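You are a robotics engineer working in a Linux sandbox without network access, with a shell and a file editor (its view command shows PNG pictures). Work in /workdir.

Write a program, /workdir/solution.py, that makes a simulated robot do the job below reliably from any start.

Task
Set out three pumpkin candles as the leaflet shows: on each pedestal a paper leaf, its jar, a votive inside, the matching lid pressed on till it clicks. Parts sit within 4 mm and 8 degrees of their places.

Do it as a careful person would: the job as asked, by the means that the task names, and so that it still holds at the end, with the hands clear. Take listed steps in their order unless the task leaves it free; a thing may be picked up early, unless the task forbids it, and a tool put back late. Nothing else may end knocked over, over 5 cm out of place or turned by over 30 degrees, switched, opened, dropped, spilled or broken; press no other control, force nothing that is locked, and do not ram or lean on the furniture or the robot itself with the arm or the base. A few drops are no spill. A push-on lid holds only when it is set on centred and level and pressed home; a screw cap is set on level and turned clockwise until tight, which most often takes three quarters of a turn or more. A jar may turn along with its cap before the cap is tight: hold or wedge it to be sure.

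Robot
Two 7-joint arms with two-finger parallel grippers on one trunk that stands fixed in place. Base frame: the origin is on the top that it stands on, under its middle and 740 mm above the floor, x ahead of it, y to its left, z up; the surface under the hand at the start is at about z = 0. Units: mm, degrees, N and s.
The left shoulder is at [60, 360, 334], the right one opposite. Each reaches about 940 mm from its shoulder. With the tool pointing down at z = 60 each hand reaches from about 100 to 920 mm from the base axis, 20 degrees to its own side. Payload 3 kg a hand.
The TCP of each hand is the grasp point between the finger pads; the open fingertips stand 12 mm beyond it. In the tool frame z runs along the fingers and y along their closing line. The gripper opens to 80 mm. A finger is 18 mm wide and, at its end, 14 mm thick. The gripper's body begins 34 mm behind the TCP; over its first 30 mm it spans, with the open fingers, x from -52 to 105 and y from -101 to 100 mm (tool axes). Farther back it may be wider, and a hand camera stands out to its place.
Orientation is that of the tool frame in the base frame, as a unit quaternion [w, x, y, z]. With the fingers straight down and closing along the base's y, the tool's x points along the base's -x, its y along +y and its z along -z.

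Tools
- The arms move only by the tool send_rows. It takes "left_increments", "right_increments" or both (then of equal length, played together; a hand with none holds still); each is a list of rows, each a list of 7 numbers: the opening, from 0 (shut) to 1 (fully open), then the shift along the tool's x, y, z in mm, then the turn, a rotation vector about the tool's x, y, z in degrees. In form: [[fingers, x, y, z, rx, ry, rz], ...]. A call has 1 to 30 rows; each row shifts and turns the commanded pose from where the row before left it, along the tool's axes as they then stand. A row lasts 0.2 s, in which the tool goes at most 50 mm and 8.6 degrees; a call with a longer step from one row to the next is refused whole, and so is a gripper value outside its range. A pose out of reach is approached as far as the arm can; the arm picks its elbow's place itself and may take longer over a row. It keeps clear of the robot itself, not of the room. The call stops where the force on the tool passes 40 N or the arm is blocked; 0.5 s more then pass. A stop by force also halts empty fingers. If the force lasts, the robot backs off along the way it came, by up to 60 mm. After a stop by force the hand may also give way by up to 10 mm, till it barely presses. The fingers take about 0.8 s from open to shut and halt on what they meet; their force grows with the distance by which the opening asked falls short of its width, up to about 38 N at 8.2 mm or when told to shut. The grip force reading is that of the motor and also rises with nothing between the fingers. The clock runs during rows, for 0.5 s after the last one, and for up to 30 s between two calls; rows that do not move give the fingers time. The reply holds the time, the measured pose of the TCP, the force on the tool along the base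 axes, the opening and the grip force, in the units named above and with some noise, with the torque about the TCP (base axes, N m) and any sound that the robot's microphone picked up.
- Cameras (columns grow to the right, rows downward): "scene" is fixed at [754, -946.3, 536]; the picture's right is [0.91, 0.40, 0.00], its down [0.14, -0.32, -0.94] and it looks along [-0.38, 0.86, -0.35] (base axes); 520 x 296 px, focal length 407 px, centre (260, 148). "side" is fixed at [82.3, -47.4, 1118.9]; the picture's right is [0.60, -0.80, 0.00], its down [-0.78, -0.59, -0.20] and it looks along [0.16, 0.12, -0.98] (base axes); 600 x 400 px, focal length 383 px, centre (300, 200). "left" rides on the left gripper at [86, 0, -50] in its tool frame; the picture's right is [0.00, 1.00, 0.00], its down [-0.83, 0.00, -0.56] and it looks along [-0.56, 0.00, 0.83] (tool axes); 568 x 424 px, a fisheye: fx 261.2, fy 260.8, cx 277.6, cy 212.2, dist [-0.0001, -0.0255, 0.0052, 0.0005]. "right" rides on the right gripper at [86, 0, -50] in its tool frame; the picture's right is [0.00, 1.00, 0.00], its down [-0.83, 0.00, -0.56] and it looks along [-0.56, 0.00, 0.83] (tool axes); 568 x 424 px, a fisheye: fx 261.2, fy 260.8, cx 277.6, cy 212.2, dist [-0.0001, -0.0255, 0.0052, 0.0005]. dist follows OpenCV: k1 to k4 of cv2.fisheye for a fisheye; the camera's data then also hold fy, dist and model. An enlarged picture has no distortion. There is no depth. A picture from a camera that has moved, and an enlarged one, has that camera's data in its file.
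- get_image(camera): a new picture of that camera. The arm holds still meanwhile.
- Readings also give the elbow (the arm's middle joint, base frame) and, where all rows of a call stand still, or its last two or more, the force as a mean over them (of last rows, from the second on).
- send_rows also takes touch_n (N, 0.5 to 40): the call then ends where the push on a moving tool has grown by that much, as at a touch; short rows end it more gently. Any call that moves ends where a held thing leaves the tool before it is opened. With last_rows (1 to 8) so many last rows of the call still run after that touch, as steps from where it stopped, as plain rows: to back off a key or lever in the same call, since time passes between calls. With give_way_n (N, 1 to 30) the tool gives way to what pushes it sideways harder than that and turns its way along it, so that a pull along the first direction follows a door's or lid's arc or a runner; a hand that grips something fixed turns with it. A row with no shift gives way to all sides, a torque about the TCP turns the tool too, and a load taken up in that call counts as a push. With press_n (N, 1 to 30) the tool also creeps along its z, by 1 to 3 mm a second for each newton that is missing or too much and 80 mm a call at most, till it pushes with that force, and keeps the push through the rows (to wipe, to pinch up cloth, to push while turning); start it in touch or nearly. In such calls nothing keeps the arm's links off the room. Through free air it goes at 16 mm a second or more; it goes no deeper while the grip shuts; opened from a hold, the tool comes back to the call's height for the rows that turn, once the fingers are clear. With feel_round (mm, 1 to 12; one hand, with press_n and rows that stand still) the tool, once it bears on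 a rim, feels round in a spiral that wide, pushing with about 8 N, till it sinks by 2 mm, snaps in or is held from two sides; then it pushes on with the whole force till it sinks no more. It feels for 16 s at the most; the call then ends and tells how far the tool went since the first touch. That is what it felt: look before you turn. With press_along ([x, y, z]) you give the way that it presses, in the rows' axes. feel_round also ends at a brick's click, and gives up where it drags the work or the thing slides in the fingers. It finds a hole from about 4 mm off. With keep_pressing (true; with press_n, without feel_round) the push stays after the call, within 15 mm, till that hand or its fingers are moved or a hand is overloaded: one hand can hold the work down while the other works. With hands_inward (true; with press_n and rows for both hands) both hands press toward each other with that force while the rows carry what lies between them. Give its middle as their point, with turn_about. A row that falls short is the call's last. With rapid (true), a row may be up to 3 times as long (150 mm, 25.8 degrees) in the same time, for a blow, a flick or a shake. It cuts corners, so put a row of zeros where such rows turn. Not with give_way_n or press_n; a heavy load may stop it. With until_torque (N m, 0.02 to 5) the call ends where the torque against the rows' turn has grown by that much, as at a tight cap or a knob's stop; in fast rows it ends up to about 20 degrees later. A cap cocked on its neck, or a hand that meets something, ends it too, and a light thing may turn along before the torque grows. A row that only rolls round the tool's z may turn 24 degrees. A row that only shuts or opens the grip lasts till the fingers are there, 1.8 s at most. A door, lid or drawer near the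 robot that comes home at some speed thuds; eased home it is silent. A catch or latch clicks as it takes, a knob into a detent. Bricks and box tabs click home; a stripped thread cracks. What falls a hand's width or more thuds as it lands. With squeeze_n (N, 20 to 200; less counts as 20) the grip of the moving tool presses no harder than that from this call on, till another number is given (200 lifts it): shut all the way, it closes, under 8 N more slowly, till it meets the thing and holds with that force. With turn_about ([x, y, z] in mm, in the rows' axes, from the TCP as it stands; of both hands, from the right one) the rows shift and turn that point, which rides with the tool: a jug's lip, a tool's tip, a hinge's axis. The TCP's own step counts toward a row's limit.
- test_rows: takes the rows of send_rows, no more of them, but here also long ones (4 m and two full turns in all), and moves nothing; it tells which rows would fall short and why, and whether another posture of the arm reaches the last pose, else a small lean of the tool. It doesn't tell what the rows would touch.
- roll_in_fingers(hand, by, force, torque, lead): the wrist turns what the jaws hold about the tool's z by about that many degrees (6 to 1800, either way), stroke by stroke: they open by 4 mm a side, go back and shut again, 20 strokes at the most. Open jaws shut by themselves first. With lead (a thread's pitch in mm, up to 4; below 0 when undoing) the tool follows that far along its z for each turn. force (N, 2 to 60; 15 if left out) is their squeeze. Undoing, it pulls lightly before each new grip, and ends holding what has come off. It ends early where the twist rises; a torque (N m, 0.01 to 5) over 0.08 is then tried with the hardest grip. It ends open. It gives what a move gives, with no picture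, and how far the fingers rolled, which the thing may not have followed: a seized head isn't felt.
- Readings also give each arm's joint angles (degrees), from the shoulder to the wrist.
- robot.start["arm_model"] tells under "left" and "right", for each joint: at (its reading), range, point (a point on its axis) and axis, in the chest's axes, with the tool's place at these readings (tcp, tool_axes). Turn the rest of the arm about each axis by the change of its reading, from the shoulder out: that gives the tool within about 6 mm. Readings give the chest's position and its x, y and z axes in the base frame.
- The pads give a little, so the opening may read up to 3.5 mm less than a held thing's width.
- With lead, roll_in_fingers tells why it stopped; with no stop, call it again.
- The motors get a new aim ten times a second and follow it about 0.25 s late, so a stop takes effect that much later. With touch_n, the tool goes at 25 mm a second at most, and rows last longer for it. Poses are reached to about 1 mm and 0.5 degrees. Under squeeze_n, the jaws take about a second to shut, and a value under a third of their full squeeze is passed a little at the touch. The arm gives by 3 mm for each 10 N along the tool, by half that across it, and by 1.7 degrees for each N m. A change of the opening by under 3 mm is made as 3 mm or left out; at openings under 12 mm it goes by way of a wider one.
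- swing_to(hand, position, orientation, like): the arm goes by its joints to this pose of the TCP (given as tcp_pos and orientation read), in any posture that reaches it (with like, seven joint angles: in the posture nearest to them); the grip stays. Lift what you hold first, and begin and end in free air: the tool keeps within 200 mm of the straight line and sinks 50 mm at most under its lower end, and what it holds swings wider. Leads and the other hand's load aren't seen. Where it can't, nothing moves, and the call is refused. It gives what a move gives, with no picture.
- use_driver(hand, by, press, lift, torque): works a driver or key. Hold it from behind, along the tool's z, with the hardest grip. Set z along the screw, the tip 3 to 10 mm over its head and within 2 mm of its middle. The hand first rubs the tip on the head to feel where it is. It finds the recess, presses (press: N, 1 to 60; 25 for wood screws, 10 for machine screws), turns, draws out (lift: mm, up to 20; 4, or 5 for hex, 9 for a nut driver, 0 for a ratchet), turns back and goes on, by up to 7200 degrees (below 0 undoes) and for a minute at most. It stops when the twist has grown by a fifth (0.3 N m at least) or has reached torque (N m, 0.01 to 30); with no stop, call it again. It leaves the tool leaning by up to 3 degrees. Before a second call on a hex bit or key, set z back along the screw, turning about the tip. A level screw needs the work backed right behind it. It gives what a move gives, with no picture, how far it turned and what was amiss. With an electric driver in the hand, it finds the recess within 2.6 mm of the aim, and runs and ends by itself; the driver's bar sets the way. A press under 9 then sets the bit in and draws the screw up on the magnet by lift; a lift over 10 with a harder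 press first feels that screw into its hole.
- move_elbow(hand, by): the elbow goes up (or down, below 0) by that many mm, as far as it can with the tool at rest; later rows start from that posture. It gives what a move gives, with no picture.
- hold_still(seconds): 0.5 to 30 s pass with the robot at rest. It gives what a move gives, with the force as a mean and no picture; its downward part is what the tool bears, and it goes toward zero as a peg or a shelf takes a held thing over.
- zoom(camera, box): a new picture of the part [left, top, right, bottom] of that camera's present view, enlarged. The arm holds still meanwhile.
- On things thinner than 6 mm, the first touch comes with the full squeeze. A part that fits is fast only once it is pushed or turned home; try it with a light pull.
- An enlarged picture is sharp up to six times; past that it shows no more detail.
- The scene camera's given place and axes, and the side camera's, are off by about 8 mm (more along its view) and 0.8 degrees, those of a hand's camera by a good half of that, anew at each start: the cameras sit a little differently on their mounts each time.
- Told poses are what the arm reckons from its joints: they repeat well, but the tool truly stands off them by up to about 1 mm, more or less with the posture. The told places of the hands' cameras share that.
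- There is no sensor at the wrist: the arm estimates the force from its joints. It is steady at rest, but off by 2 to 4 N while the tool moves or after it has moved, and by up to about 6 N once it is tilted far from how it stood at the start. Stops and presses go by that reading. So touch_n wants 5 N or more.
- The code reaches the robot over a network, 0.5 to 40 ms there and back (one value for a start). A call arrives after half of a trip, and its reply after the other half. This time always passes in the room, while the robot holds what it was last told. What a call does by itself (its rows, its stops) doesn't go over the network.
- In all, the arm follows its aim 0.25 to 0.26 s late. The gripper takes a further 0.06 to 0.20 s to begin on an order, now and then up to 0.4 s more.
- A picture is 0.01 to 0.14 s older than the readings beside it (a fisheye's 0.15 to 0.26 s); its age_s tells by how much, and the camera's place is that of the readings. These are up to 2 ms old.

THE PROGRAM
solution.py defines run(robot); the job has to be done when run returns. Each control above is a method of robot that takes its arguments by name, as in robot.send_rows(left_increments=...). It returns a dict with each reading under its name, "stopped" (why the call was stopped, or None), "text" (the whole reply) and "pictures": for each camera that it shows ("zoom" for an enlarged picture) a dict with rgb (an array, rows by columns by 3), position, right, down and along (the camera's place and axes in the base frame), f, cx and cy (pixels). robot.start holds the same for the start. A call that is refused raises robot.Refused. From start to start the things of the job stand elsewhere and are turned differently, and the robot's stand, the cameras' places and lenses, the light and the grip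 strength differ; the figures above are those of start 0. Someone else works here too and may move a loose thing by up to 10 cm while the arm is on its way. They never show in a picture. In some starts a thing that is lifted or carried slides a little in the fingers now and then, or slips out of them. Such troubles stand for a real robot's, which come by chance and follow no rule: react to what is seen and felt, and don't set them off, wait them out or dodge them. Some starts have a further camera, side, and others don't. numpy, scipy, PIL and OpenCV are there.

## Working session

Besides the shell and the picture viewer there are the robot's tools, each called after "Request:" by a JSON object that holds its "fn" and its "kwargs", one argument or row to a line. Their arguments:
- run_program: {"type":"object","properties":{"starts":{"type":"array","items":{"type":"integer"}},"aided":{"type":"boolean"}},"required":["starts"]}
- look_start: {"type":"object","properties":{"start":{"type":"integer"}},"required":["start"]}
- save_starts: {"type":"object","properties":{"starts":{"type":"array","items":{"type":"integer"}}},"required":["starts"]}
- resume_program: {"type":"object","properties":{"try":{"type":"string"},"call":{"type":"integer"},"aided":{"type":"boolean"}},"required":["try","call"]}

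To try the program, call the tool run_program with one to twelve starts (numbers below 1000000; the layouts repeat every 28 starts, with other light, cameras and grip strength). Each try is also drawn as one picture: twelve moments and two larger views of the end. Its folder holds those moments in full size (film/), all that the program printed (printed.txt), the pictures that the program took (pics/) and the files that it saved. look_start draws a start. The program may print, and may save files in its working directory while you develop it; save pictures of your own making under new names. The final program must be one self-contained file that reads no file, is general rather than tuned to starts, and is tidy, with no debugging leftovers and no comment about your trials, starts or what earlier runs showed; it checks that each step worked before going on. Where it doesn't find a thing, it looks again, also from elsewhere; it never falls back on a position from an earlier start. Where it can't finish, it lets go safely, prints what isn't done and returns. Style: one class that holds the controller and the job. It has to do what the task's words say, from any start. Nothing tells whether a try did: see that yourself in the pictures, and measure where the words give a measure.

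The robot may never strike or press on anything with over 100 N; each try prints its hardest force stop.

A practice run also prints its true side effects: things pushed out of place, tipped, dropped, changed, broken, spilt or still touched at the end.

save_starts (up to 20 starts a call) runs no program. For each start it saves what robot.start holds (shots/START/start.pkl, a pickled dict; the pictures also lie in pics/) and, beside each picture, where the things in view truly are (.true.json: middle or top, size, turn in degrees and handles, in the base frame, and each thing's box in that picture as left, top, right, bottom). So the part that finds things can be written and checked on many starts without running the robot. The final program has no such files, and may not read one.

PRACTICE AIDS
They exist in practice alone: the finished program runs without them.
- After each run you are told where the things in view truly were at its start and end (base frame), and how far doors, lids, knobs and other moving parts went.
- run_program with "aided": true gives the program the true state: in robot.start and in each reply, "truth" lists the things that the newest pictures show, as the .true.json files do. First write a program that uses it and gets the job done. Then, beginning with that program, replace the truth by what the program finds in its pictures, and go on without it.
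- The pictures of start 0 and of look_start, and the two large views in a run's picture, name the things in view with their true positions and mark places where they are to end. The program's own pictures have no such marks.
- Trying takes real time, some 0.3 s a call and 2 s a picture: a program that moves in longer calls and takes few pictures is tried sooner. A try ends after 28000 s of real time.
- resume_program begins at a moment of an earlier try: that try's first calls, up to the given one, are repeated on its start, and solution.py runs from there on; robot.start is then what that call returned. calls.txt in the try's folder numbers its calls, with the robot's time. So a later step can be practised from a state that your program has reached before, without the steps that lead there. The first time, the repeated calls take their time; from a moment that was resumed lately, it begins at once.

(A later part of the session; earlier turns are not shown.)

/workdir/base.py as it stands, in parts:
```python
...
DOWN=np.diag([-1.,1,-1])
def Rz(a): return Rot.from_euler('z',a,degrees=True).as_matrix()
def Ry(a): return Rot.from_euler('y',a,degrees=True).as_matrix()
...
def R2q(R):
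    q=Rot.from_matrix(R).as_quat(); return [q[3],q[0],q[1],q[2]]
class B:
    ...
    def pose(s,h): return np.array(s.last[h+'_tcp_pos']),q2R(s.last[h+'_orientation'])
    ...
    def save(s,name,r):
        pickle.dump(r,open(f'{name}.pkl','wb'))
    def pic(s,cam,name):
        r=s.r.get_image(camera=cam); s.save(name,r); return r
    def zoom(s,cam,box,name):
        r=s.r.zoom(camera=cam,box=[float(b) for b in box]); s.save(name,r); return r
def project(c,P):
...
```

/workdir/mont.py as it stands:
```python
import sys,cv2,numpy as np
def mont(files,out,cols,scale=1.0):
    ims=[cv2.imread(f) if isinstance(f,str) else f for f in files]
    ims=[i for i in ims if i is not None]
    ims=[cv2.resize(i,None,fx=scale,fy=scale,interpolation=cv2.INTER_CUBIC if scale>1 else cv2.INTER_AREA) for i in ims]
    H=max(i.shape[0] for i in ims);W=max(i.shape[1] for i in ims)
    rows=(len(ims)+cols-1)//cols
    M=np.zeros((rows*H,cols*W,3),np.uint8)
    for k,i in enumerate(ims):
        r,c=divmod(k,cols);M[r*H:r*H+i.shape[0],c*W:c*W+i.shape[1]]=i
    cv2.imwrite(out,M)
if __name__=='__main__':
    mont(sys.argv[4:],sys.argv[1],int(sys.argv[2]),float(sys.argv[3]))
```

View /workdir/v/a.png

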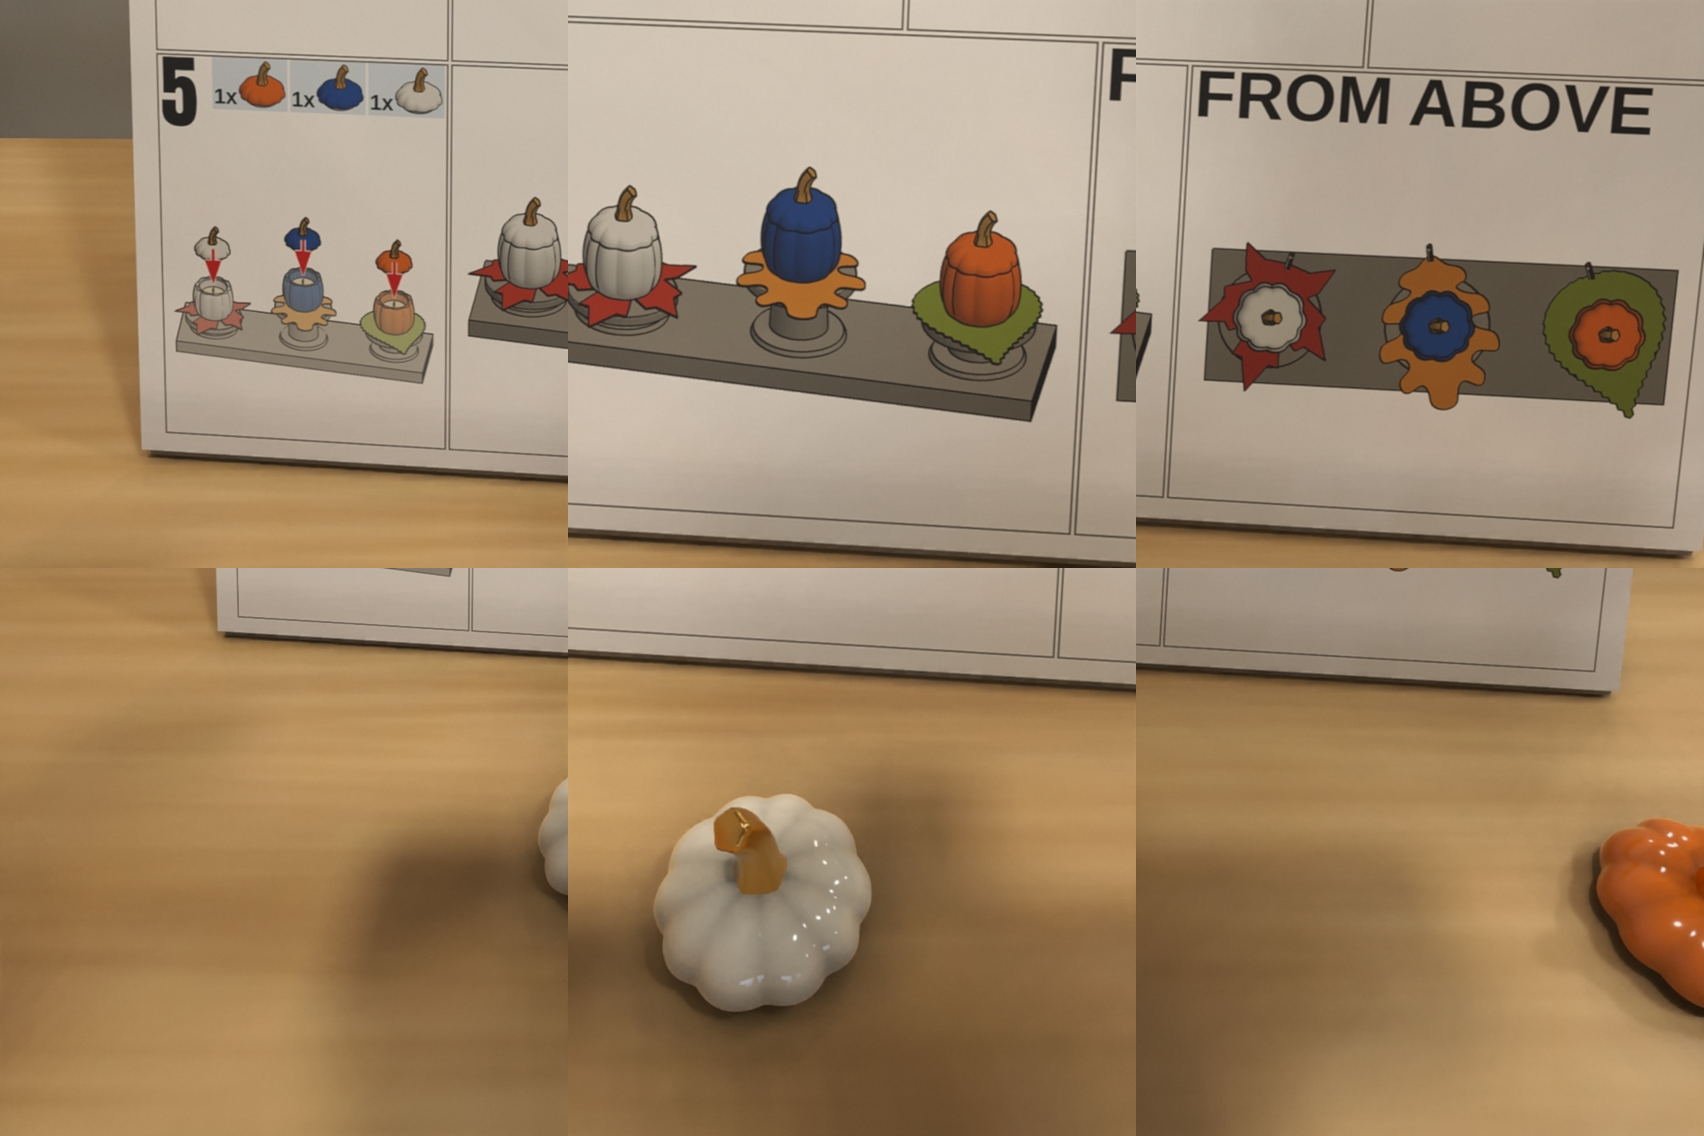

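View /workdir/v/b.png

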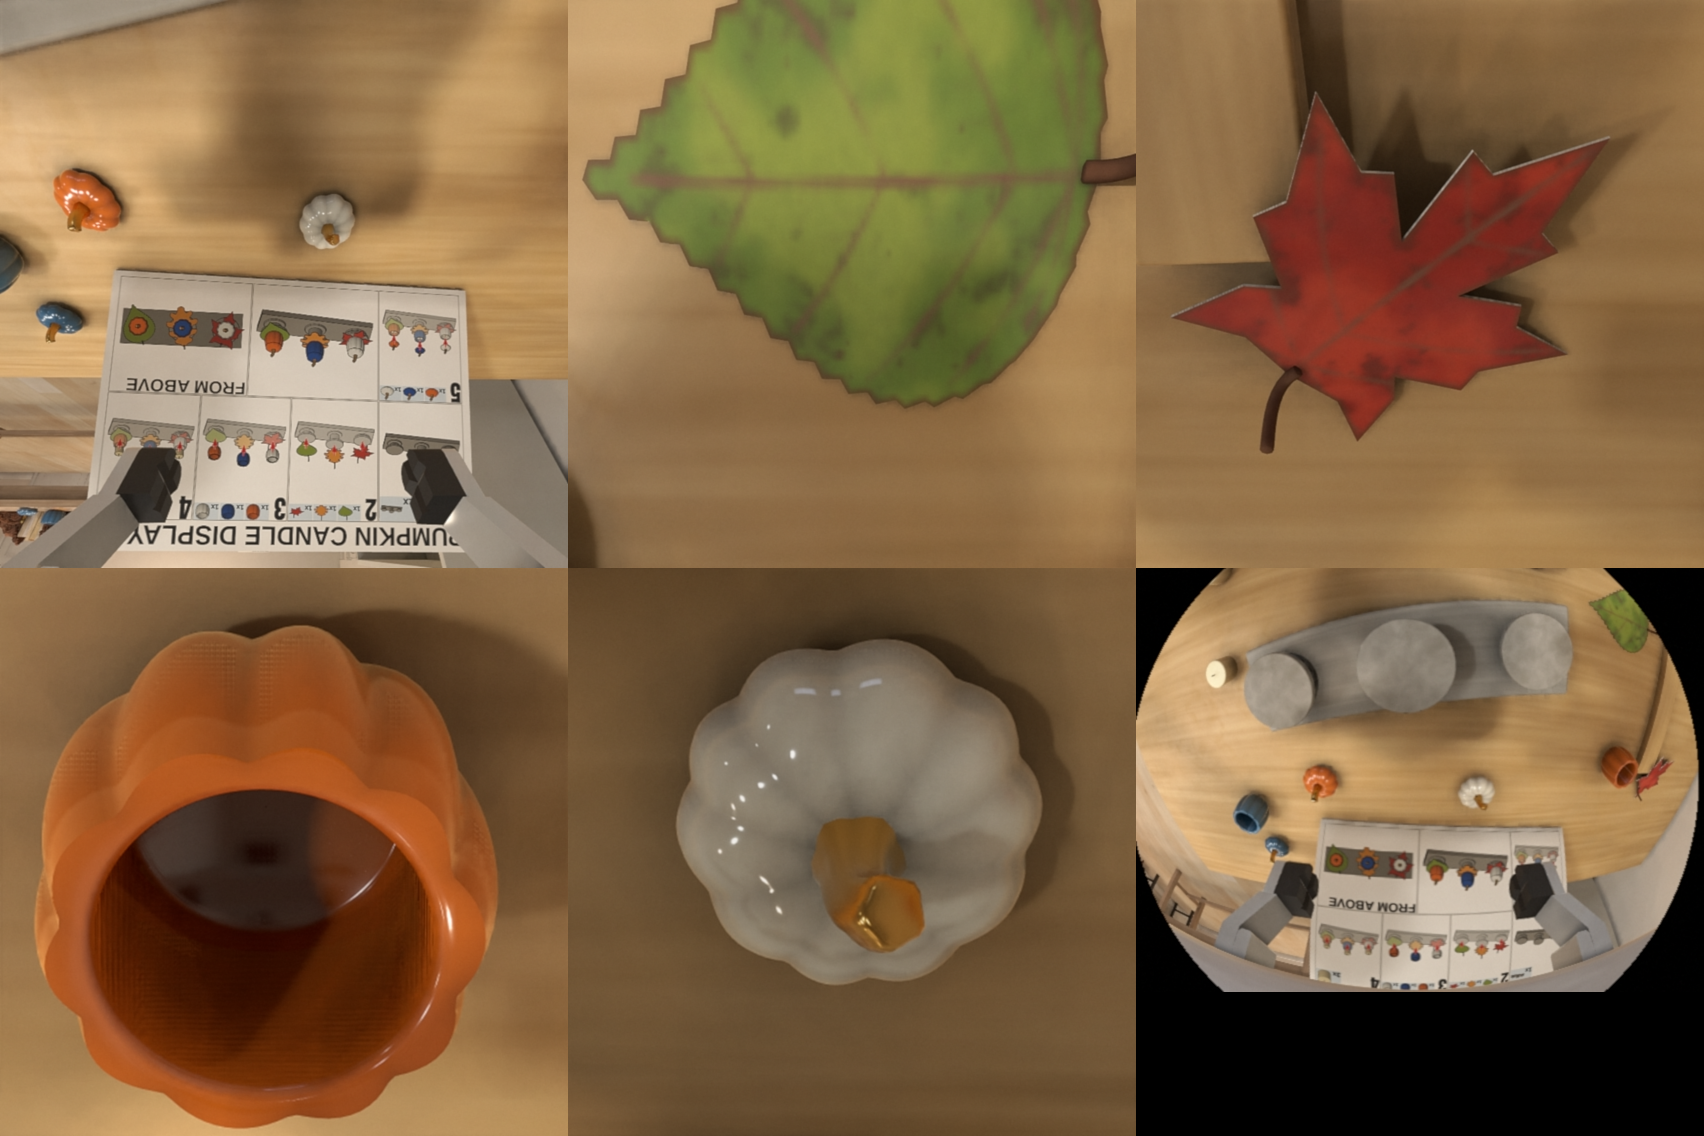

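```bash
cd /workdir; cat > kin.py <<'E'
import numpy as np
from scipy.spatial.transform import Rotation as Rot
class Arm:
    def __init__(s,m,chest):
        s.at=np.radians(m['at']); s.lo,s.hi=np.radians(m['range']).T
        s.pt=np.array(m['point'])+chest; s.ax=np.array(m['axis']); s.ax/=np.linalg.norm(s.ax,axis=1)[:,None]
        s.tcp=np.array(m['tcp'])+chest; s.R=Rot.from_matrix(np.array(m['tool_axes']).T).as_matrix()
    def fk(s,q):
        q=np.atleast_2d(q);N=len(q)
        R=np.tile(np.eye(3),(N,1,1));t=np.zeros((N,3));P=[];A=[]
        for j in range(7):
            P.append(R@s.pt[j]+t);A.append(R@s.ax[j])
            Rj=Rot.from_rotvec((q[:,j]-s.at[j])[:,None]*s.ax[j]).as_matrix()
            t=t+np.einsum('nij,nj->ni',R,s.pt[j]-Rj@s.pt[j]);R=R@Rj
        return R@s.tcp+t,R@s.R,np.stack(P,1),np.stack(A,1)
    def ik(s,p,R,q,it=60,rest=None):
        q=np.atleast_2d(q).copy()
        for i in range(it):
            pp,RR,P,A=s.fk(q)
            e=np.concatenate([(p-pp)/300,Rot.from_matrix(R@RR.transpose(0,2,1)).as_rotvec()],1)
            J=np.concatenate([np.cross(A,pp[:,None]-P)/300,A],2).transpose(0,2,1)
            Ji=J.transpose(0,2,1)@np.linalg.inv(J@J.transpose(0,2,1)+1e-4*np.eye(6))
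            d=np.einsum('nij,nj->ni',Ji,e)
            if rest is not None and i<it-15:
                z=(rest-q)*0.2; d+=z-np.einsum('nij,nj->ni',Ji@J,z)
            d/=np.maximum(1,np.abs(d).max(1)/0.4)[:,None]
            q=np.clip(q+d,s.lo+0.02,s.hi-0.02)
        return q,np.linalg.norm(e,axis=1)*300
E
python3 - <<'E'
import pickle,numpy as np
from kin import *
from base import *
d=pickle.load(open('shots/0/start.pkl','rb'))
a=Arm(d['arm_model']['left'],np.array(d['chest position']))
for n in ['leaflet','riser','greenleaf','redleaf','whitelid']:
    r=pickle.load(open(f'runs/004_start0/{n}.pkl','rb'))
    print(list(r.keys())[:6])
for q,p in [([-55.1, -46.3, 65.5, 173.6, 60.1, 49.4, -47.6],[330.6,398.8,149.5]),([-127.6, -22.4, 101.3, 143.5, 37.2, 38.0, -56.2],[456.7,587.9,151]),([7.8, -20.5, 20.0, 158.8, -5.1, 23.2, 32.2],[449.5,175.9,250.4])]:
    print(a.fk(np.radians(q))[0]-p)
for h in('left','right'):
    a=Arm(d['arm_model'][h],np.array(d['chest position']))
    p,R,P,A=a.fk(np.zeros(7)); print(np.round(p,1),np.round(R,2),np.round(P,1),np.round(A,2),sep='\n')
E
```

```text
['stopped', 'text', 'taken', 'truth', 'pictures']
['stopped', 'text', 'taken', 'truth', 'pictures']
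['stopped', 'text', 'taken', 'truth', 'pictures']
['stopped', 'text', 'taken', 'truth', 'pictures']
['stopped', 'text', 'taken', 'truth', 'pictures']
[[0.17292138 0.02319462 0.53341948]]
[[-0.21422235  0.10694304  0.16223978]]
[[ 0.46736446 -0.13211191  0.44230376]]
[[ -28.   360.  1241.1]]
[[[ 1.  0.  0.]
  [-0.  1. -0.]
  [-0.  0.  1.]]]
[[[  60.   360.   334.1]
  [  60.   360.   334.1]
  [  60.   360.   650.1]
  [ 142.5  360.   650.2]
  [  60.   359.9 1034.2]
  [  60.   359.9 1034.2]
  [ -28.   360.  1141.1]]]
[[[ 0.  0. -1.]
  [ 0.  1.  0.]
  [ 0.  0. -1.]
  [ 0.  1. -0.]
  [ 0.  0. -1.]
  [ 0.  1.  0.]
  [-0.  0. -1.]]]
[[ -28.  -360.1 1241.2]]
[[[ 1. -0.  0.]
  [ 0.  1. -0.]
  [-0.  0.  1.]]]
[[[  60.  -360.   334.1]
  [  60.  -360.   334.1]
  [  60.  -360.   650.1]
  [ 142.5 -360.   650.1]
  [  60.  -360.  1034.2]
  [  60.  -360.  1034.2]
  [ -27.9 -360.  1141.2]]]
[[[ 0.  0.  1.]
  [-0.  1.  0.]
  [ 0. -0.  1.]
  [-0.  1. -0.]
  [ 0.  0.  1.]
  [-0.  1.  0.]
  [ 0. -0.  1.]]]
```

```bash
cd /workdir; cat >> base.py <<'E'
from kin import Arm
CAM=np.array([86.,0,-50])
def view(target,dist,az,el):
    """tool pose whose camera looks at target from az (deg, direction of gaze), el (deg below horizon)"""
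    R=Rz(az)@Ry(el-55.9)@DOWN
    g=Rz(az)@np.array([np.cos(np.radians(el)),0,-np.sin(np.radians(el))])
    return np.array(target)-g*dist-R@CAM,R
def posture(b,h,p,R):
    a=Arm(b.r.start['arm_model'][h],np.array(b.r.start['chest position']))
    rng=np.random.default_rng(0)
    sg=-1 if h=='left' else 1
    az=np.arctan2(p[1]-a.pt[0][1],p[0]-60)*sg
    q0=np.radians([0,-10,0,130,0,60,0])+rng.normal(size=(40,7))*[.5,.3,.5,.3,.5,.3,1.5];q0[:,0]+=az
    q0=np.clip(q0,a.lo,a.hi)
    rest=np.radians([0,-10,0,130,0,60,-45]);rest[0]=az
    q,e=a.ik(np.array(p,float),R,q0,rest=rest)
    c=((q-rest)**2*[1,1,1,.2,1,.2,.05]).sum(1)+e*10
    i=np.argmin(c); return np.degrees(q[i]),e[i]
def swing(b,h,p,R):
    q,e=posture(b,h,p,R)
    try:
        r=b.last=b.r.swing_to(hand=h,position=[float(x) for x in p],orientation=[float(x) for x in R2q(R)],like=[float(x) for x in q])
    except b.r.Refused as x:
        print('REFUSED',np.round(p),np.round(q),e,x); return None
    pp,RR=b.pose(h)
    print(h,'swing',np.round(p,1),'err',np.round(pp-p,1),round(np.degrees(Rot.from_matrix(R.T@RR).magnitude()),2),'like',np.round(q),round(e,1),'q',r[h+'_joint angles'],'t',r['time_s'],r['stopped'])
    return r
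def zoomat(b,h,c,p,rad,name):
    u=project(c,p); w=max(47,rad/np.linalg.norm(np.array(p)-c['position'])*c['f'])
    try: return b.zoom(h,[u[0]-w,u[1]-w,u[0]+w,u[1]+w],name)
    except b.r.Refused as x: print('zoom refused',u,w,x)
E
cat > solution.py <<'E'
import sys; sys.path.insert(0,'/workdir')
from base import *
def run(robot):
    b=B(robot)
    T={t['name']:t for t in robot.start['truth']}
    for rows in (b.rows('left',[350,200,200],DOWN,step=500,dstep=90),b.rows('left',[160,246,30],DOWN,step=100,dstep=90),b.rows('left',[40,100,30],DOWN,step=500,dstep=90),b.rows('left',[1100,100,30],DOWN,step=100,dstep=90)):
        t=time.time(); r=robot.test_rows(left_increments=rows); print(time.time()-t,{k:v for k,v in r.items() if k!='truth'})
    # riser views
    c0=np.array([307,115,50.]); ax=Rz(-82)[:,0]
    k=0
    for az,el,d in [(8,90,330),(98,80,300),(-82,80,300),(8,60,260),(180,80,330),(-40,45,300)]:
        p,R=view(c0,d,az,el)
        if swing(b,'left',p,R) is None: continue
        b.last=robot.hold_still(seconds=0.5)
        c=b.pic('left',f'r{k}')['pictures']['left']
        for j in (-1,0,1): zoomat(b,'left',c,c0+ax*125*j+[0,0,10],70,f'r{k}_{j+1}')
        k+=1
    # leaflet
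    lp=np.array([660,176,0.])+Rz(-4)@[-50,-120,75]
    p,R=view(lp,260,-4,42)
    swing(b,'left',p,R); b.last=robot.hold_still(seconds=0.5)
    c=b.pic('left','lf')['pictures']['left']
    zoomat(b,'left',c,lp,80,'lf_a')
    for j in (-1,0,1): zoomat(b,'left',c,lp+Rz(-4)@[0,-40*j,0],25,f'lf_{j+1}')
    lp=np.array([660,176,0.])+Rz(-4)@[0,0,180]
    p,R=view(lp,330,-4,40)
    swing(b,'left',p,R); b.last=robot.hold_still(seconds=0.5)
    c=b.pic('left','lg')['pictures']['left']
    for j in (-1,0,1): zoomat(b,'left',c,lp+Rz(-4)@[0,-130*j,0],85,f'lg_{j+1}')
    b.pic('scene','sc'); b.zoom('scene',[40,0,240,200],'scz')
E
```

```text
(no output)
```

Request:
{"fn": "run_program", "kwargs": {
  "starts": [0],
  "aided": true
}}

```text
start 0: the program ran to its end; ended at 28 s after 50 calls; force stops 0; side effects: none; picture: runs/005_start0/film.png
truly, at the start (base frame, mm): grey candle riser middle [307.0, 115.0, 38.0], turned -82.0 degrees; red maple paper leaf middle [457.0, 587.0, 25.0], turned 130.0 degrees; white pumpkin jar middle [160.0, 246.0, 24.0], turned 56.0 degrees; votive candle middle [123.0, 124.0, 19.0], turned 7.0 degrees; orange oak paper leaf middle [89.0, 584.0, 23.0], turned 135.0 degrees; blue pumpkin jar middle [526.0, -145.0, 24.0], turned 133.0 degrees; votive candle middle [156.0, -117.0, 19.0], turned -82.0 degrees; green birch paper leaf middle [210.0, 399.0, 14.0], turned -90.0 degrees; orange pumpkin jar middle [431.0, 440.0, 24.0], turned 61.0 degrees; votive candle middle [296.0, -121.0, 19.0], turned 30.0 degrees; white jar lid middle [491.0, 211.0, 25.0], turned 132.0 degrees; blue jar lid middle [628.0, -141.0, 25.0], turned 16.0 degrees; orange jar lid middle [473.0, -10.0, 25.0], turned 5.0 degrees; candle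 leaflet middle [660.0, 176.0, 133.0], turned -94.0 degrees
truly, at the end (base frame, mm): grey candle riser middle [307.0, 115.0, 38.0], turned -82.0 degrees; red maple paper leaf middle [457.0, 587.0, 25.0], turned 130.0 degrees; white pumpkin jar middle [160.0, 246.0, 24.0], turned 56.0 degrees; votive candle middle [123.0, 124.0, 19.0], turned 7.0 degrees; orange oak paper leaf middle [89.0, 584.0, 23.0], turned 135.0 degrees; blue pumpkin jar middle [526.0, -145.0, 24.0], turned 133.0 degrees; votive candle middle [156.0, -117.0, 19.0], turned -82.0 degrees; green birch paper leaf middle [210.0, 399.0, 14.0], turned -90.0 degrees; orange pumpkin jar middle [431.0, 440.0, 24.0], turned 61.0 degrees; votive candle middle [296.0, -121.0, 19.0], turned 30.0 degrees; white jar lid middle [491.0, 211.0, 25.0], turned 132.0 degrees; blue jar lid middle [628.0, -141.0, 25.0], turned 16.0 degrees; orange jar lid middle [473.0, -10.0, 25.0], turned 5.0 degrees; candle leaflet middle [660.0, 176.0, 133.0], turned -94.0 degrees
 degrees about the base axes)", 'left hand would fall short': "row 5, 6 (row 5: the arm would meet the robot's body; short by 80.0 mm and 0.0 degrees; no clear posture reaches the last pose from here; it does with the tool turned by [0.0, 30.0, 0.0] degrees about the base axes)", 'pictures': {}}
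0.5930731296539307 {'stopped': None, 'text': 'left hand would fall short: row 2 (row 2: joint 4 at its end (1 is at the shoulder); short by 235.0 mm and 0.0 degrees; no clear posture reaches the last pose from here; it does with the tool turned by [-30.0, 0.0, 0.0] degrees about the base axes)', 'left hand would fall short': 'row 2 (row 2: joint 4 at its end (1 is at the shoulder); short by 235.0 mm and 0.0 degrees; no clear posture reaches the last pose from here; it does with the tool turned by [-30.0, 0.0, 0.0] degrees about the base axes)', 'pictures': {}}
0.35756373405456543 {'stopped': None, 'text': 'left hand would fall short: row 4, 5, 6 (row 4: the arm is stretched; short by 100.0 mm and 0.0 degrees; no clear posture reaches the last pose from here)', 'left hand would fall short': 'row 4, 5, 6 (row 4: the arm is stretched; short by 100.0 mm and 0.0 degrees; no clear posture reaches the last pose from here)', 'pictures': {}}
left swing [349.8 121.  290.4] err [-0.3  0.1  0.4] 0.33 like [ 31. -10.  -2. 136.  20.  83.  30.] 0.0 q [30.6, -10.6, -1.2, 135.9, 19.7, 83.1, 30.1] t 1.6 None
left swing [306.2 120.9 264.7] err [ 0.2 -0.   0.5] 0.36 like [ 20. -43.  23. 170.  49.  43. 103.] 0.0 q [20.0, -42.8, 22.9, 169.5, 49.2, 42.9, 103.0] t 5.2 None
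left swing [307.8 109.1 264.7] err [ 0.1 -0.3  0. ] 0.14 like [ 45. -17.   7. 145. -11.  73. -26.] 0.0 q [43.5, -16.5, 7.8, 144.9, -10.7, 72.6, -26.4] t 10.0 None
left swing [259.7 108.3 219.1] err [0.3 0.5 0.1] 0.27 like [ 34. -31.  19. 165.  17.  48.  45.] 0.0 q [33.6, -30.8, 18.6, 165.3, 17.6, 47.7, 45.5] t 13.5 None
left swing [306.2 115.  294.2] err [ 0.2 -0.  -0.3] 0.14 like [  56.  -42.   -6.  167.  -33.   45. -107.] 0.0 q [56.4, -42.2, -6.1, 166.8, -33.2, 44.5, -106.9] t 18.9 None
REFUSED [216. 191. 229.] [ 40. -90.  22. 173.  23.  69.  -4.] 196.1174060308088 it found no way there; nothing moved
left swing [504.3  66.6 221.1] err [ 0.  -0.2 -0.3] 0.23 like [ 36.   2.  -2. 138. -14.  29.  42.] 0.0 q [34.5, 2.2, -0.4, 137.6, -14.2, 29.0, 42.0] t 24.3 None
left swing [504.  186.9 367.6] err [-0.5  0.4  0.1] 0.32 like [  9. -22.  13. 140.  -0.  46.  18.] 0.0 q [9.5, -22.0, 12.3, 140.6, -0.1, 45.5, 17.6] t 26.9 None
```

```bash
cd /workdir; head -3 runs/005_start0/printed.txt | cut -c1-400; cat > pk.py <<'E'
import pickle,cv2,numpy as np
from mont import mont
def L(run,n):
    import glob
    d=glob.glob(f'/workdir/runs/{run:03d}_*')[0]
    r=pickle.load(open(f'{d}/{n}.pkl','rb')); return list(r['pictures'].values())[0]
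def bgr(c): return c['rgb'][:,:,::-1].copy()
E
python3 -c "
from pk import *
mont([bgr(L(5,n))[::-1,::-1] for n in ['lf_a','lf_1','scz','lg_0','lg_1','lg_2']],'v/a.png',3)
mont([bgr(L(5,n)) for n in ['r0','r0_0','r0_1','r0_2','r3','r3_0','r3_1','r3_2','r1','r2','r4','r4_0']],'v/b.png',4,0.7)
"
```

```text
0.14449167251586914 {'stopped': None, 'text': 'every row is in reach', 'every row is in reach': '', 'pictures': {}}
0.6464970111846924 {'stopped': None, 'text': "left hand would fall short: row 5, 6 (row 5: the arm would meet the robot's body; short by 80.0 mm and 0.0 degrees; no clear posture reaches the last pose from here; it does with the tool turned by [0.0, 30.0, 0.0] degrees about the base axes)", 'left hand would fall short': "row 5, 6 (row 5: the arm would meet the robot's body; short by 80.0 mm and 0.
0.5930731296539307 {'stopped': None, 'text': 'left hand would fall short: row 2 (row 2: joint 4 at its end (1 is at the shoulder); short by 235.0 mm and 0.0 degrees; no clear posture reaches the last pose from here; it does with the tool turned by [-30.0, 0.0, 0.0] degrees about the base axes)', 'left hand would fall short': 'row 2 (row 2: joint 4 at its end (1 is at the shoulder); short by 235.0 
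```

View /workdir/v/a.png

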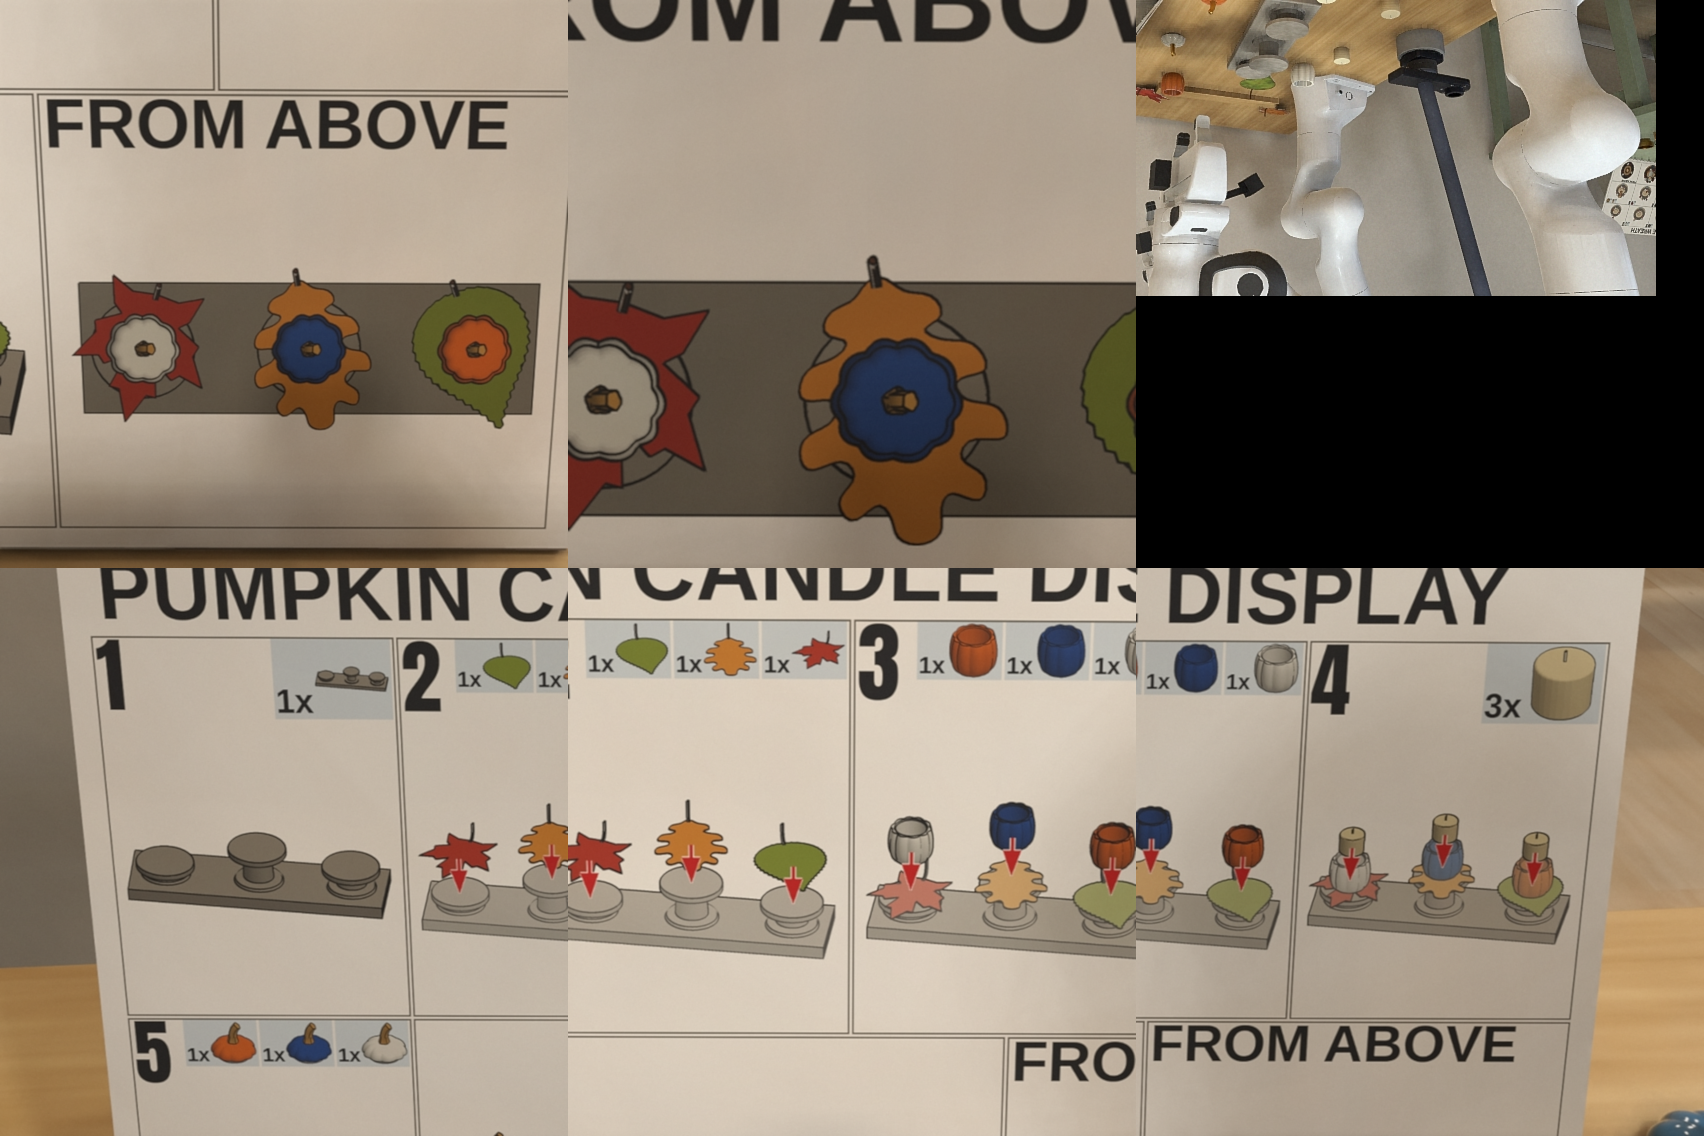

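View /workdir/v/b.png

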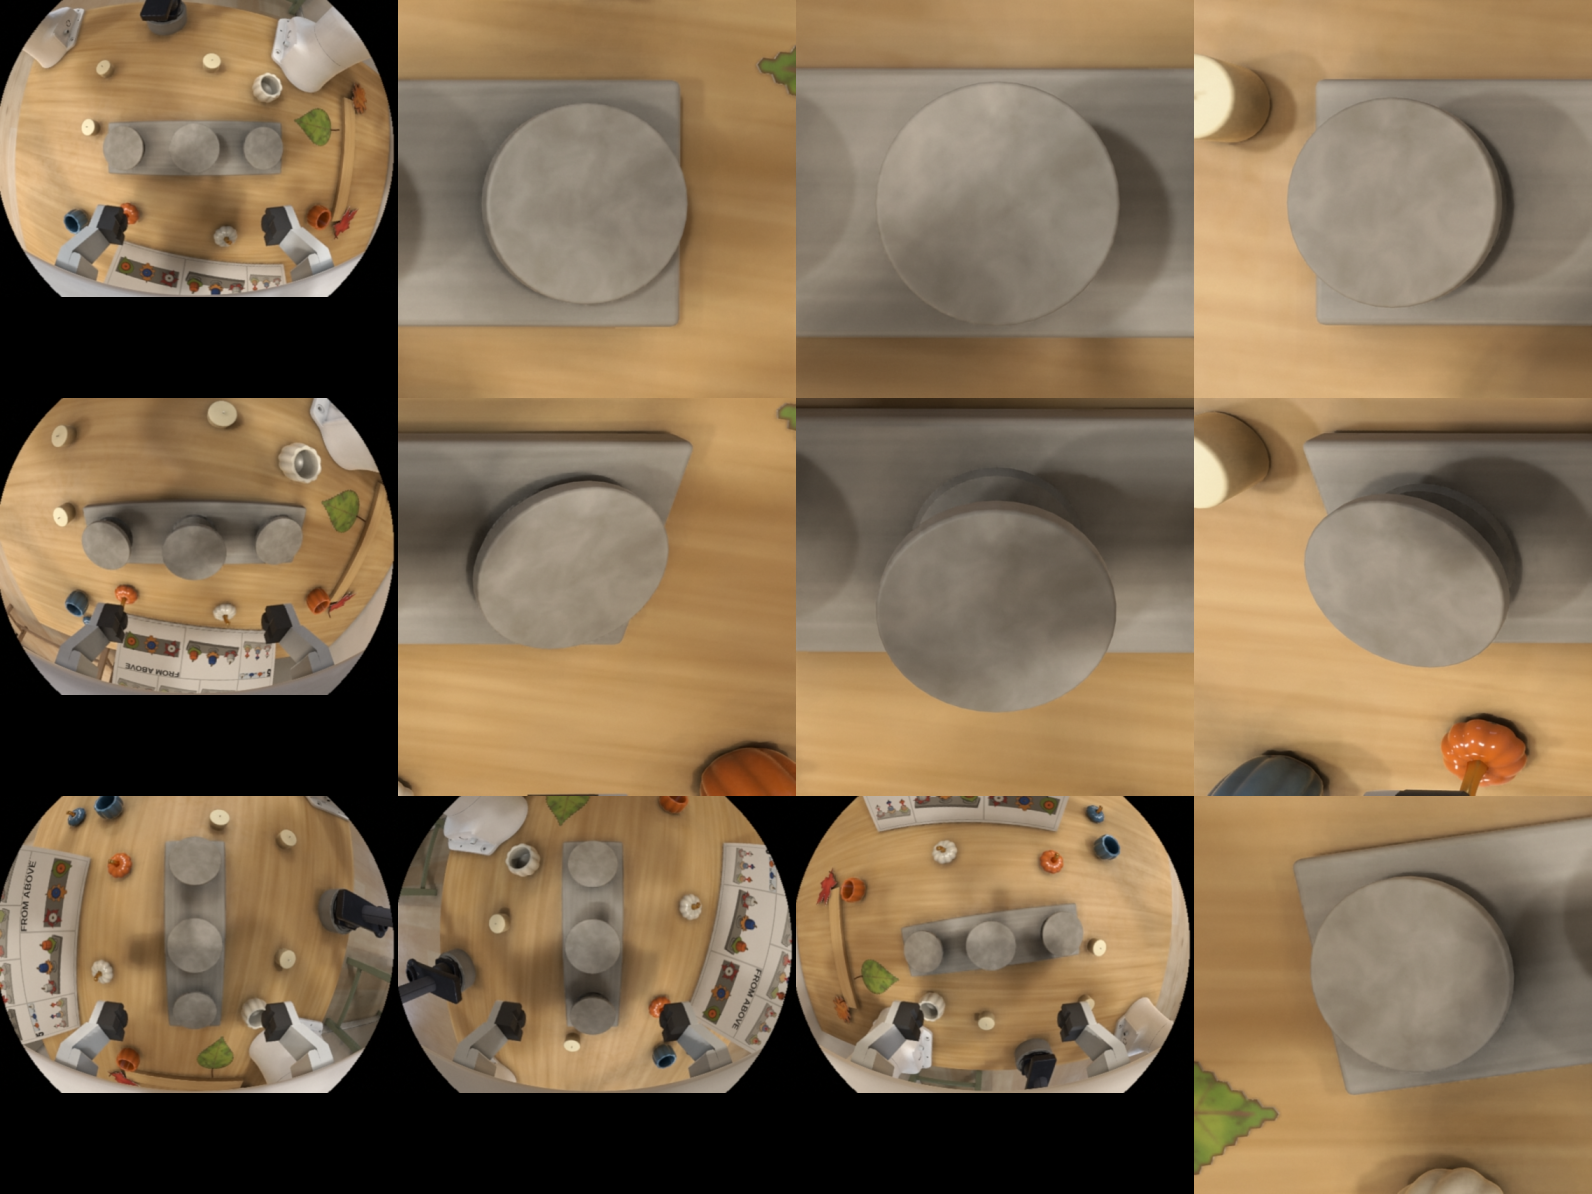

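```bash
cd /workdir; cat > vis.py <<'E'
import numpy as np, cv2
from scipy.spatial.transform import Rotation as Rot
from scipy.ndimage import map_coordinates, gaussian_filter1d
def rv(v): return Rot.from_rotvec(v,degrees=True).as_matrix()
class View:
    def __init__(s,pic,mount=np.zeros(6)):
        s.pic=pic; s.rgb=pic['rgb']; s.h,s.w=s.rgb.shape[:2]
        s.f=np.array([pic['f'],pic.get('fy',pic['f'])]); s.c=np.array([pic['cx'],pic['cy']])
        s.dist=pic['dist'] if pic.get('model')=='fisheye' else None
        s.R0=Rot.from_matrix(np.stack([pic['right'],pic['down'],pic['along']],1)).as_matrix(); s.p0=np.array(pic['position'],float)
        s.set(mount)
        l=np.log(s.rgb.astype(np.float32)+12)
        s.feat=np.dstack([2*(l[...,0]-l[...,1]),2*(l[...,1]-l[...,2]),l.mean(2)])
    def set(s,m): s.p=s.p0+s.R0@m[:3]; s.R=s.R0@rv(m[3:])
    def project(s,P):
        c=(np.asarray(P,float)-s.p)@s.R
        if s.dist is None: return s.c-0.5+s.f*c[...,:2]/np.maximum(c[...,2:],1)
        r=np.linalg.norm(c[...,:2],axis=-1,keepdims=True);t=np.arctan2(r,c[...,2:]);k=s.dist
        return s.c-0.5+s.f*c[...,:2]*t*(1+k[0]*t**2+k[1]*t**4+k[2]*t**6+k[3]*t**8)/np.maximum(r,1e-9)
    def rays(s,uv):
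        x=(np.asarray(uv,float)+0.5-s.c)/s.f
        if s.dist is None: d=np.concatenate([x,np.ones_like(x[...,:1])],-1)
        else:
            td=np.linalg.norm(x,axis=-1,keepdims=True);t=td.copy();k=s.dist
            for _ in range(6): t=td/(1+k[0]*t**2+k[1]*t**4+k[2]*t**6+k[3]*t**8)
            d=np.concatenate([x*np.sin(t)/np.maximum(td,1e-9),np.cos(t)],-1)
        return (d/np.linalg.norm(d,axis=-1,keepdims=True))@s.R.T
    def onplane(s,uv,z):
        d=s.rays(uv); return s.p+d*((z-s.p[2])/d[...,2:])
def ring(r,z,x=0,y=0,n=72):
    a=np.arange(n)*2*np.pi/n; return np.stack([x+r*np.cos(a),y+r*np.sin(a),z+0*a],1)
def box(x0,x1,y0,y1,z0,z1): return np.array([[x,y,z] for x in(x0,x1) for y in(y0,y1) for z in(z0,z1)],float)
def outline(v,layers,gap=5):
    """layers: list of lists of (points, convex). returns index-based samples (ia, ib, t) into concatenated points"""
    cover=np.zeros((v.h,v.w),np.uint8); out=[]; off=0
    for layer in layers:
        m=np.zeros_like(cover); S=[]
        for pts,convex in layer:
            uv=v.project(pts)
            idx=cv2.convexHull(uv.astype(np.float32),returnPoints=False)[:,0] if convex else np.arange(len(uv))
            q=uv[idx]
            if np.sum(q[:,0]*np.roll(q[:,1],-1)-q[:,1]*np.roll(q[:,0],-1))<0: idx=idx[::-1];q=q[::-1]
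            cv2.fillPoly(m,[np.round(np.clip(q,-1e4,1e4)*16).astype(np.int32)],1,shift=4)
            e=np.roll(q,-1,0)-q;L=np.linalg.norm(e,axis=1)+1e-9;cum=np.concatenate([[0],np.cumsum(L)])
            sarc=np.arange(gap/2,cum[-1],gap);k=np.searchsorted(cum,sarc)-1;t=(sarc-cum[k])/L[k]
            n=np.stack([e[k,1],-e[k,0]],1)/L[k,None]
            S.append(np.column_stack([off+idx[k],off+np.roll(idx,-1)[k],t,q[k]+e[k]*t[:,None],n]));off+=len(pts)
        S=np.concatenate(S);o=np.round(S[:,3:5]+1.6*S[:,5:7]).astype(int)
        ok=(o[:,0]>3)&(o[:,0]<v.w-4)&(o[:,1]>3)&(o[:,1]<v.h-4);S=S[ok];o=o[ok]
        ok=(m[o[:,1],o[:,0]]==0)&(cv2.dilate(cover,np.ones((7,7),np.uint8))[o[:,1],o[:,0]]==0)
        out.append(S[ok]);cover|=m
    return np.concatenate(out)
def edges(v,uv,n,L):
    s=np.arange(-L-3,L+3.1,1.0);tg=n[:,::-1]*[1,-1]
    P=uv[:,None,None]+n[:,None,None]*s[None,:,None,None]+tg[:,None,None]*np.array([-1.5,0,1.5])[None,None,:,None]
    P=P.astype(np.float32).reshape(len(uv),-1,2)
    F=cv2.remap(v.feat,P[...,0],P[...,1],cv2.INTER_LINEAR,borderMode=cv2.BORDER_REPLICATE).reshape(len(uv),len(s),3,3).mean(2)
    G=np.linalg.norm(gaussian_filter1d(F,1.0,axis=1,order=1),axis=2)
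    sc=np.sqrt(G)*np.exp(-0.5*(s/L)**2);sc[:,1:-1]*=(G[:,1:-1]>=G[:,:-2])&(G[:,1:-1]>=G[:,2:]);sc[:,:3]=0;sc[:,-3:]=0
    k=np.clip(sc.argmax(1),1,len(s)-2);i=np.arange(len(uv));a,b,c=G[i,k-1],G[i,k],G[i,k+1]
    return s[k]+np.clip(0.5*(a-c)/np.minimum(a-2*b+c,-1e-9),-.5,.5),b*(sc.max(1)>0)
def fit(views,model,x,sigma,ranges=(20,12,8,5,3,3),prep=None,verbose=False):
    """model(x,i)->layers in world; prep(x) sets cameras"""
    x=np.array(x,float);x0=x.copy();sigma=np.array(sigma,float);free=np.nonzero(sigma)[0]
    flat=lambda layers:np.concatenate([p for l in layers for p,_ in l])
    for L in ranges:
        if prep:prep(x)
        obs=[]
        for i,v in enumerate(views):
            S=outline(v,model(x,i))
            if len(S)==0: continue
            d,g=edges(v,S[:,3:5],S[:,5:7],L)
            obs.append((i,S[:,0].astype(int),S[:,1].astype(int),S[:,2:3],S[:,3:5]+d[:,None]*S[:,5:7],S[:,5:7],np.clip(g/0.03,0,1)**2))
        def res(x):
            if prep:prep(x)
            r=[]
            for i,a,b,t,uv,n,w in obs:
                P=flat(model(x,i));pa,pb=views[i].project(P[a]),views[i].project(P[b]);r.append((((pa*(1-t)+pb*t)-uv)*n).sum(1))
            return np.concatenate(r)
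        w0=np.concatenate([o[-1] for o in obs]);r=res(x)
        J=np.stack([(res(x+np.eye(len(x))[k]*0.01)-r)/0.01 for k in free],1);dx=np.zeros(len(free))
        for sc in (L/2,L/3,L/5,L/5):
            w=w0/(1+((r+J@dx)/sc)**2)**2
            H=(J*w[:,None]).T@J+np.diag(sigma[free]**-2)
            dx=-np.linalg.solve(H,(J*w[:,None]).T@r+(x-x0)[free]/sigma[free]**2)
        x[free]+=dx;r=r+J@dx
        if verbose:print(L,np.round(x,2),'inl',np.round(np.sum(w0*(abs(r)<1.0))/len(r),2),'med',np.round(np.median(abs(r)),2))
    if prep:prep(x)
    return x,np.sum(w0*(abs(r)<1.0))/len(r)
def draw(v,layers):
    im=v.rgb[:,:,::-1].copy()
    for s in outline(v,layers,4): cv2.circle(im,(int(s[3]*16),int(s[4]*16)),12,(0,255,0),-1,shift=4)
    return im
def place(layers,R,p): return [[(pts@R.T+p,c) for pts,c in l] for l in layers]
E
cat > m_riser.py <<'E'
from vis import *
from pk import *
np.set_printoptions(suppress=True,linewidth=200)
V=[View(L(5,f'r{k}_{j}')) for k in range(5) for j in range(3)]
def model(x,i=0):
    X,Y,yaw=x[6:9];sp,r,h0,h1,h2,th,bl,bw,bh=x[9:]
    discs=[[(np.vstack([ring(r,h,s*sp),ring(r,h-th,s*sp)]),True)] for s,h in((0,h1),(-1,h0),(1,h2))]
    return place(discs+[[(box(-bl,bl,-bw,bw,0,bh),True)]],rv([0,0,yaw]),[X,Y,0])
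def prep(x):
    for v in V:v.set(x[:6])
x=[0]*6+[307,115,-82,130,45,40,75,55,8,185,55,15]
x,q=fit(V,model,x,[5]*3+[.5]*3+[.3,.3,1]+[0]*9,(40,30,30,20),prep,True)
x,q=fit(V,model,x,[5]*3+[.5]*3+[3,3,1]+[5,5,9,1,9,3,1,1,3],(30,30,20,20,12,8,5,3,3,3),prep,True)
np.save('cal0.npy',x[:6])
mont([draw(V[i],model(x)) for i in (0,1,2,9,10,11)],'v/a.png',3,0.8)
E
python3 m_riser.py
```

```text
40 [  1.26  -7.86   5.58  -1.14  -0.34  -0.56 308.05 114.74 -81.54 130.    45.    40.    75.    55.     8.   185.    55.    15.  ] inl 0.33 med 2.52
30 [  0.74  -8.19   5.69  -1.2   -0.28  -0.42 308.04 114.76 -81.67 130.    45.    40.    75.    55.     8.   185.    55.    15.  ] inl 0.31 med 2.68
30 [  0.68  -8.17   5.69  -1.2   -0.27  -0.4  308.04 114.78 -81.7  130.    45.    40.    75.    55.     8.   185.    55.    15.  ] inl 0.31 med 2.67
20 [  0.59  -7.71   5.6   -1.14  -0.25  -0.36 308.07 114.8  -81.74 130.    45.    40.    75.    55.     8.   185.    55.    15.  ] inl 0.33 med 2.1
30 [  0.33  -3.19   0.73  -0.46  -0.23  -0.19 308.17 114.88 -81.91 136.56  42.46  38.78  73.22  54.73   8.22 187.17  55.41  16.41] inl 0.58 med 0.81
30 [  0.37  -2.53   0.85  -0.38  -0.24  -0.13 308.2  114.89 -81.97 137.16  42.18  38.38  73.82  54.44   8.74 186.93  55.32  16.81] inl 0.64 med 0.7
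20 [  0.41  -2.46   1.35  -0.37  -0.24  -0.16 308.21 114.88 -81.94 136.9   42.11  38.37  73.76  54.43   8.88 186.67  55.25  16.81] inl 0.67 med 0.66
20 [  0.41  -2.49   1.17  -0.38  -0.24  -0.16 308.21 114.88 -81.93 136.98  42.13  38.37  73.77  54.44   8.9  186.77  55.27  16.82] inl 0.67 med 0.68
12 [  0.42  -2.36   1.69  -0.36  -0.24  -0.19 308.21 114.87 -81.91 136.67  42.07  38.46  73.74  54.48   8.83 186.54  55.22  16.74] inl 0.71 med 0.6
8 [  0.4   -1.96   3.    -0.3   -0.24  -0.19 308.2  114.88 -81.91 135.98  41.93  38.56  73.76  54.52   8.42 185.84  55.04  16.71] inl 0.74 med 0.51
5 [  0.33  -1.47   4.53  -0.22  -0.23  -0.24 308.18 114.92 -81.87 135.17  41.8   38.61  73.76  54.56   7.73 184.94  54.78  16.85] inl 0.78 med 0.42
3 [  0.31  -1.47   4.9   -0.23  -0.22  -0.26 308.17 114.96 -81.85 135.01  41.82  38.48  73.62  54.48   7.41 184.75  54.72  16.9 ] inl 0.83 med 0.35
3 [  0.33  -1.48   4.96  -0.23  -0.23  -0.26 308.17 114.97 -81.85 134.98  41.84  38.43  73.57  54.46   7.32 184.72  54.71  16.91] inl 0.83 med 0.33
3 [  0.33  -1.49   4.97  -0.23  -0.23  -0.26 308.17 114.98 -81.85 134.98  41.85  38.42  73.56  54.45   7.29 184.72  54.71  16.91] inl 0.83 med 0.33
```

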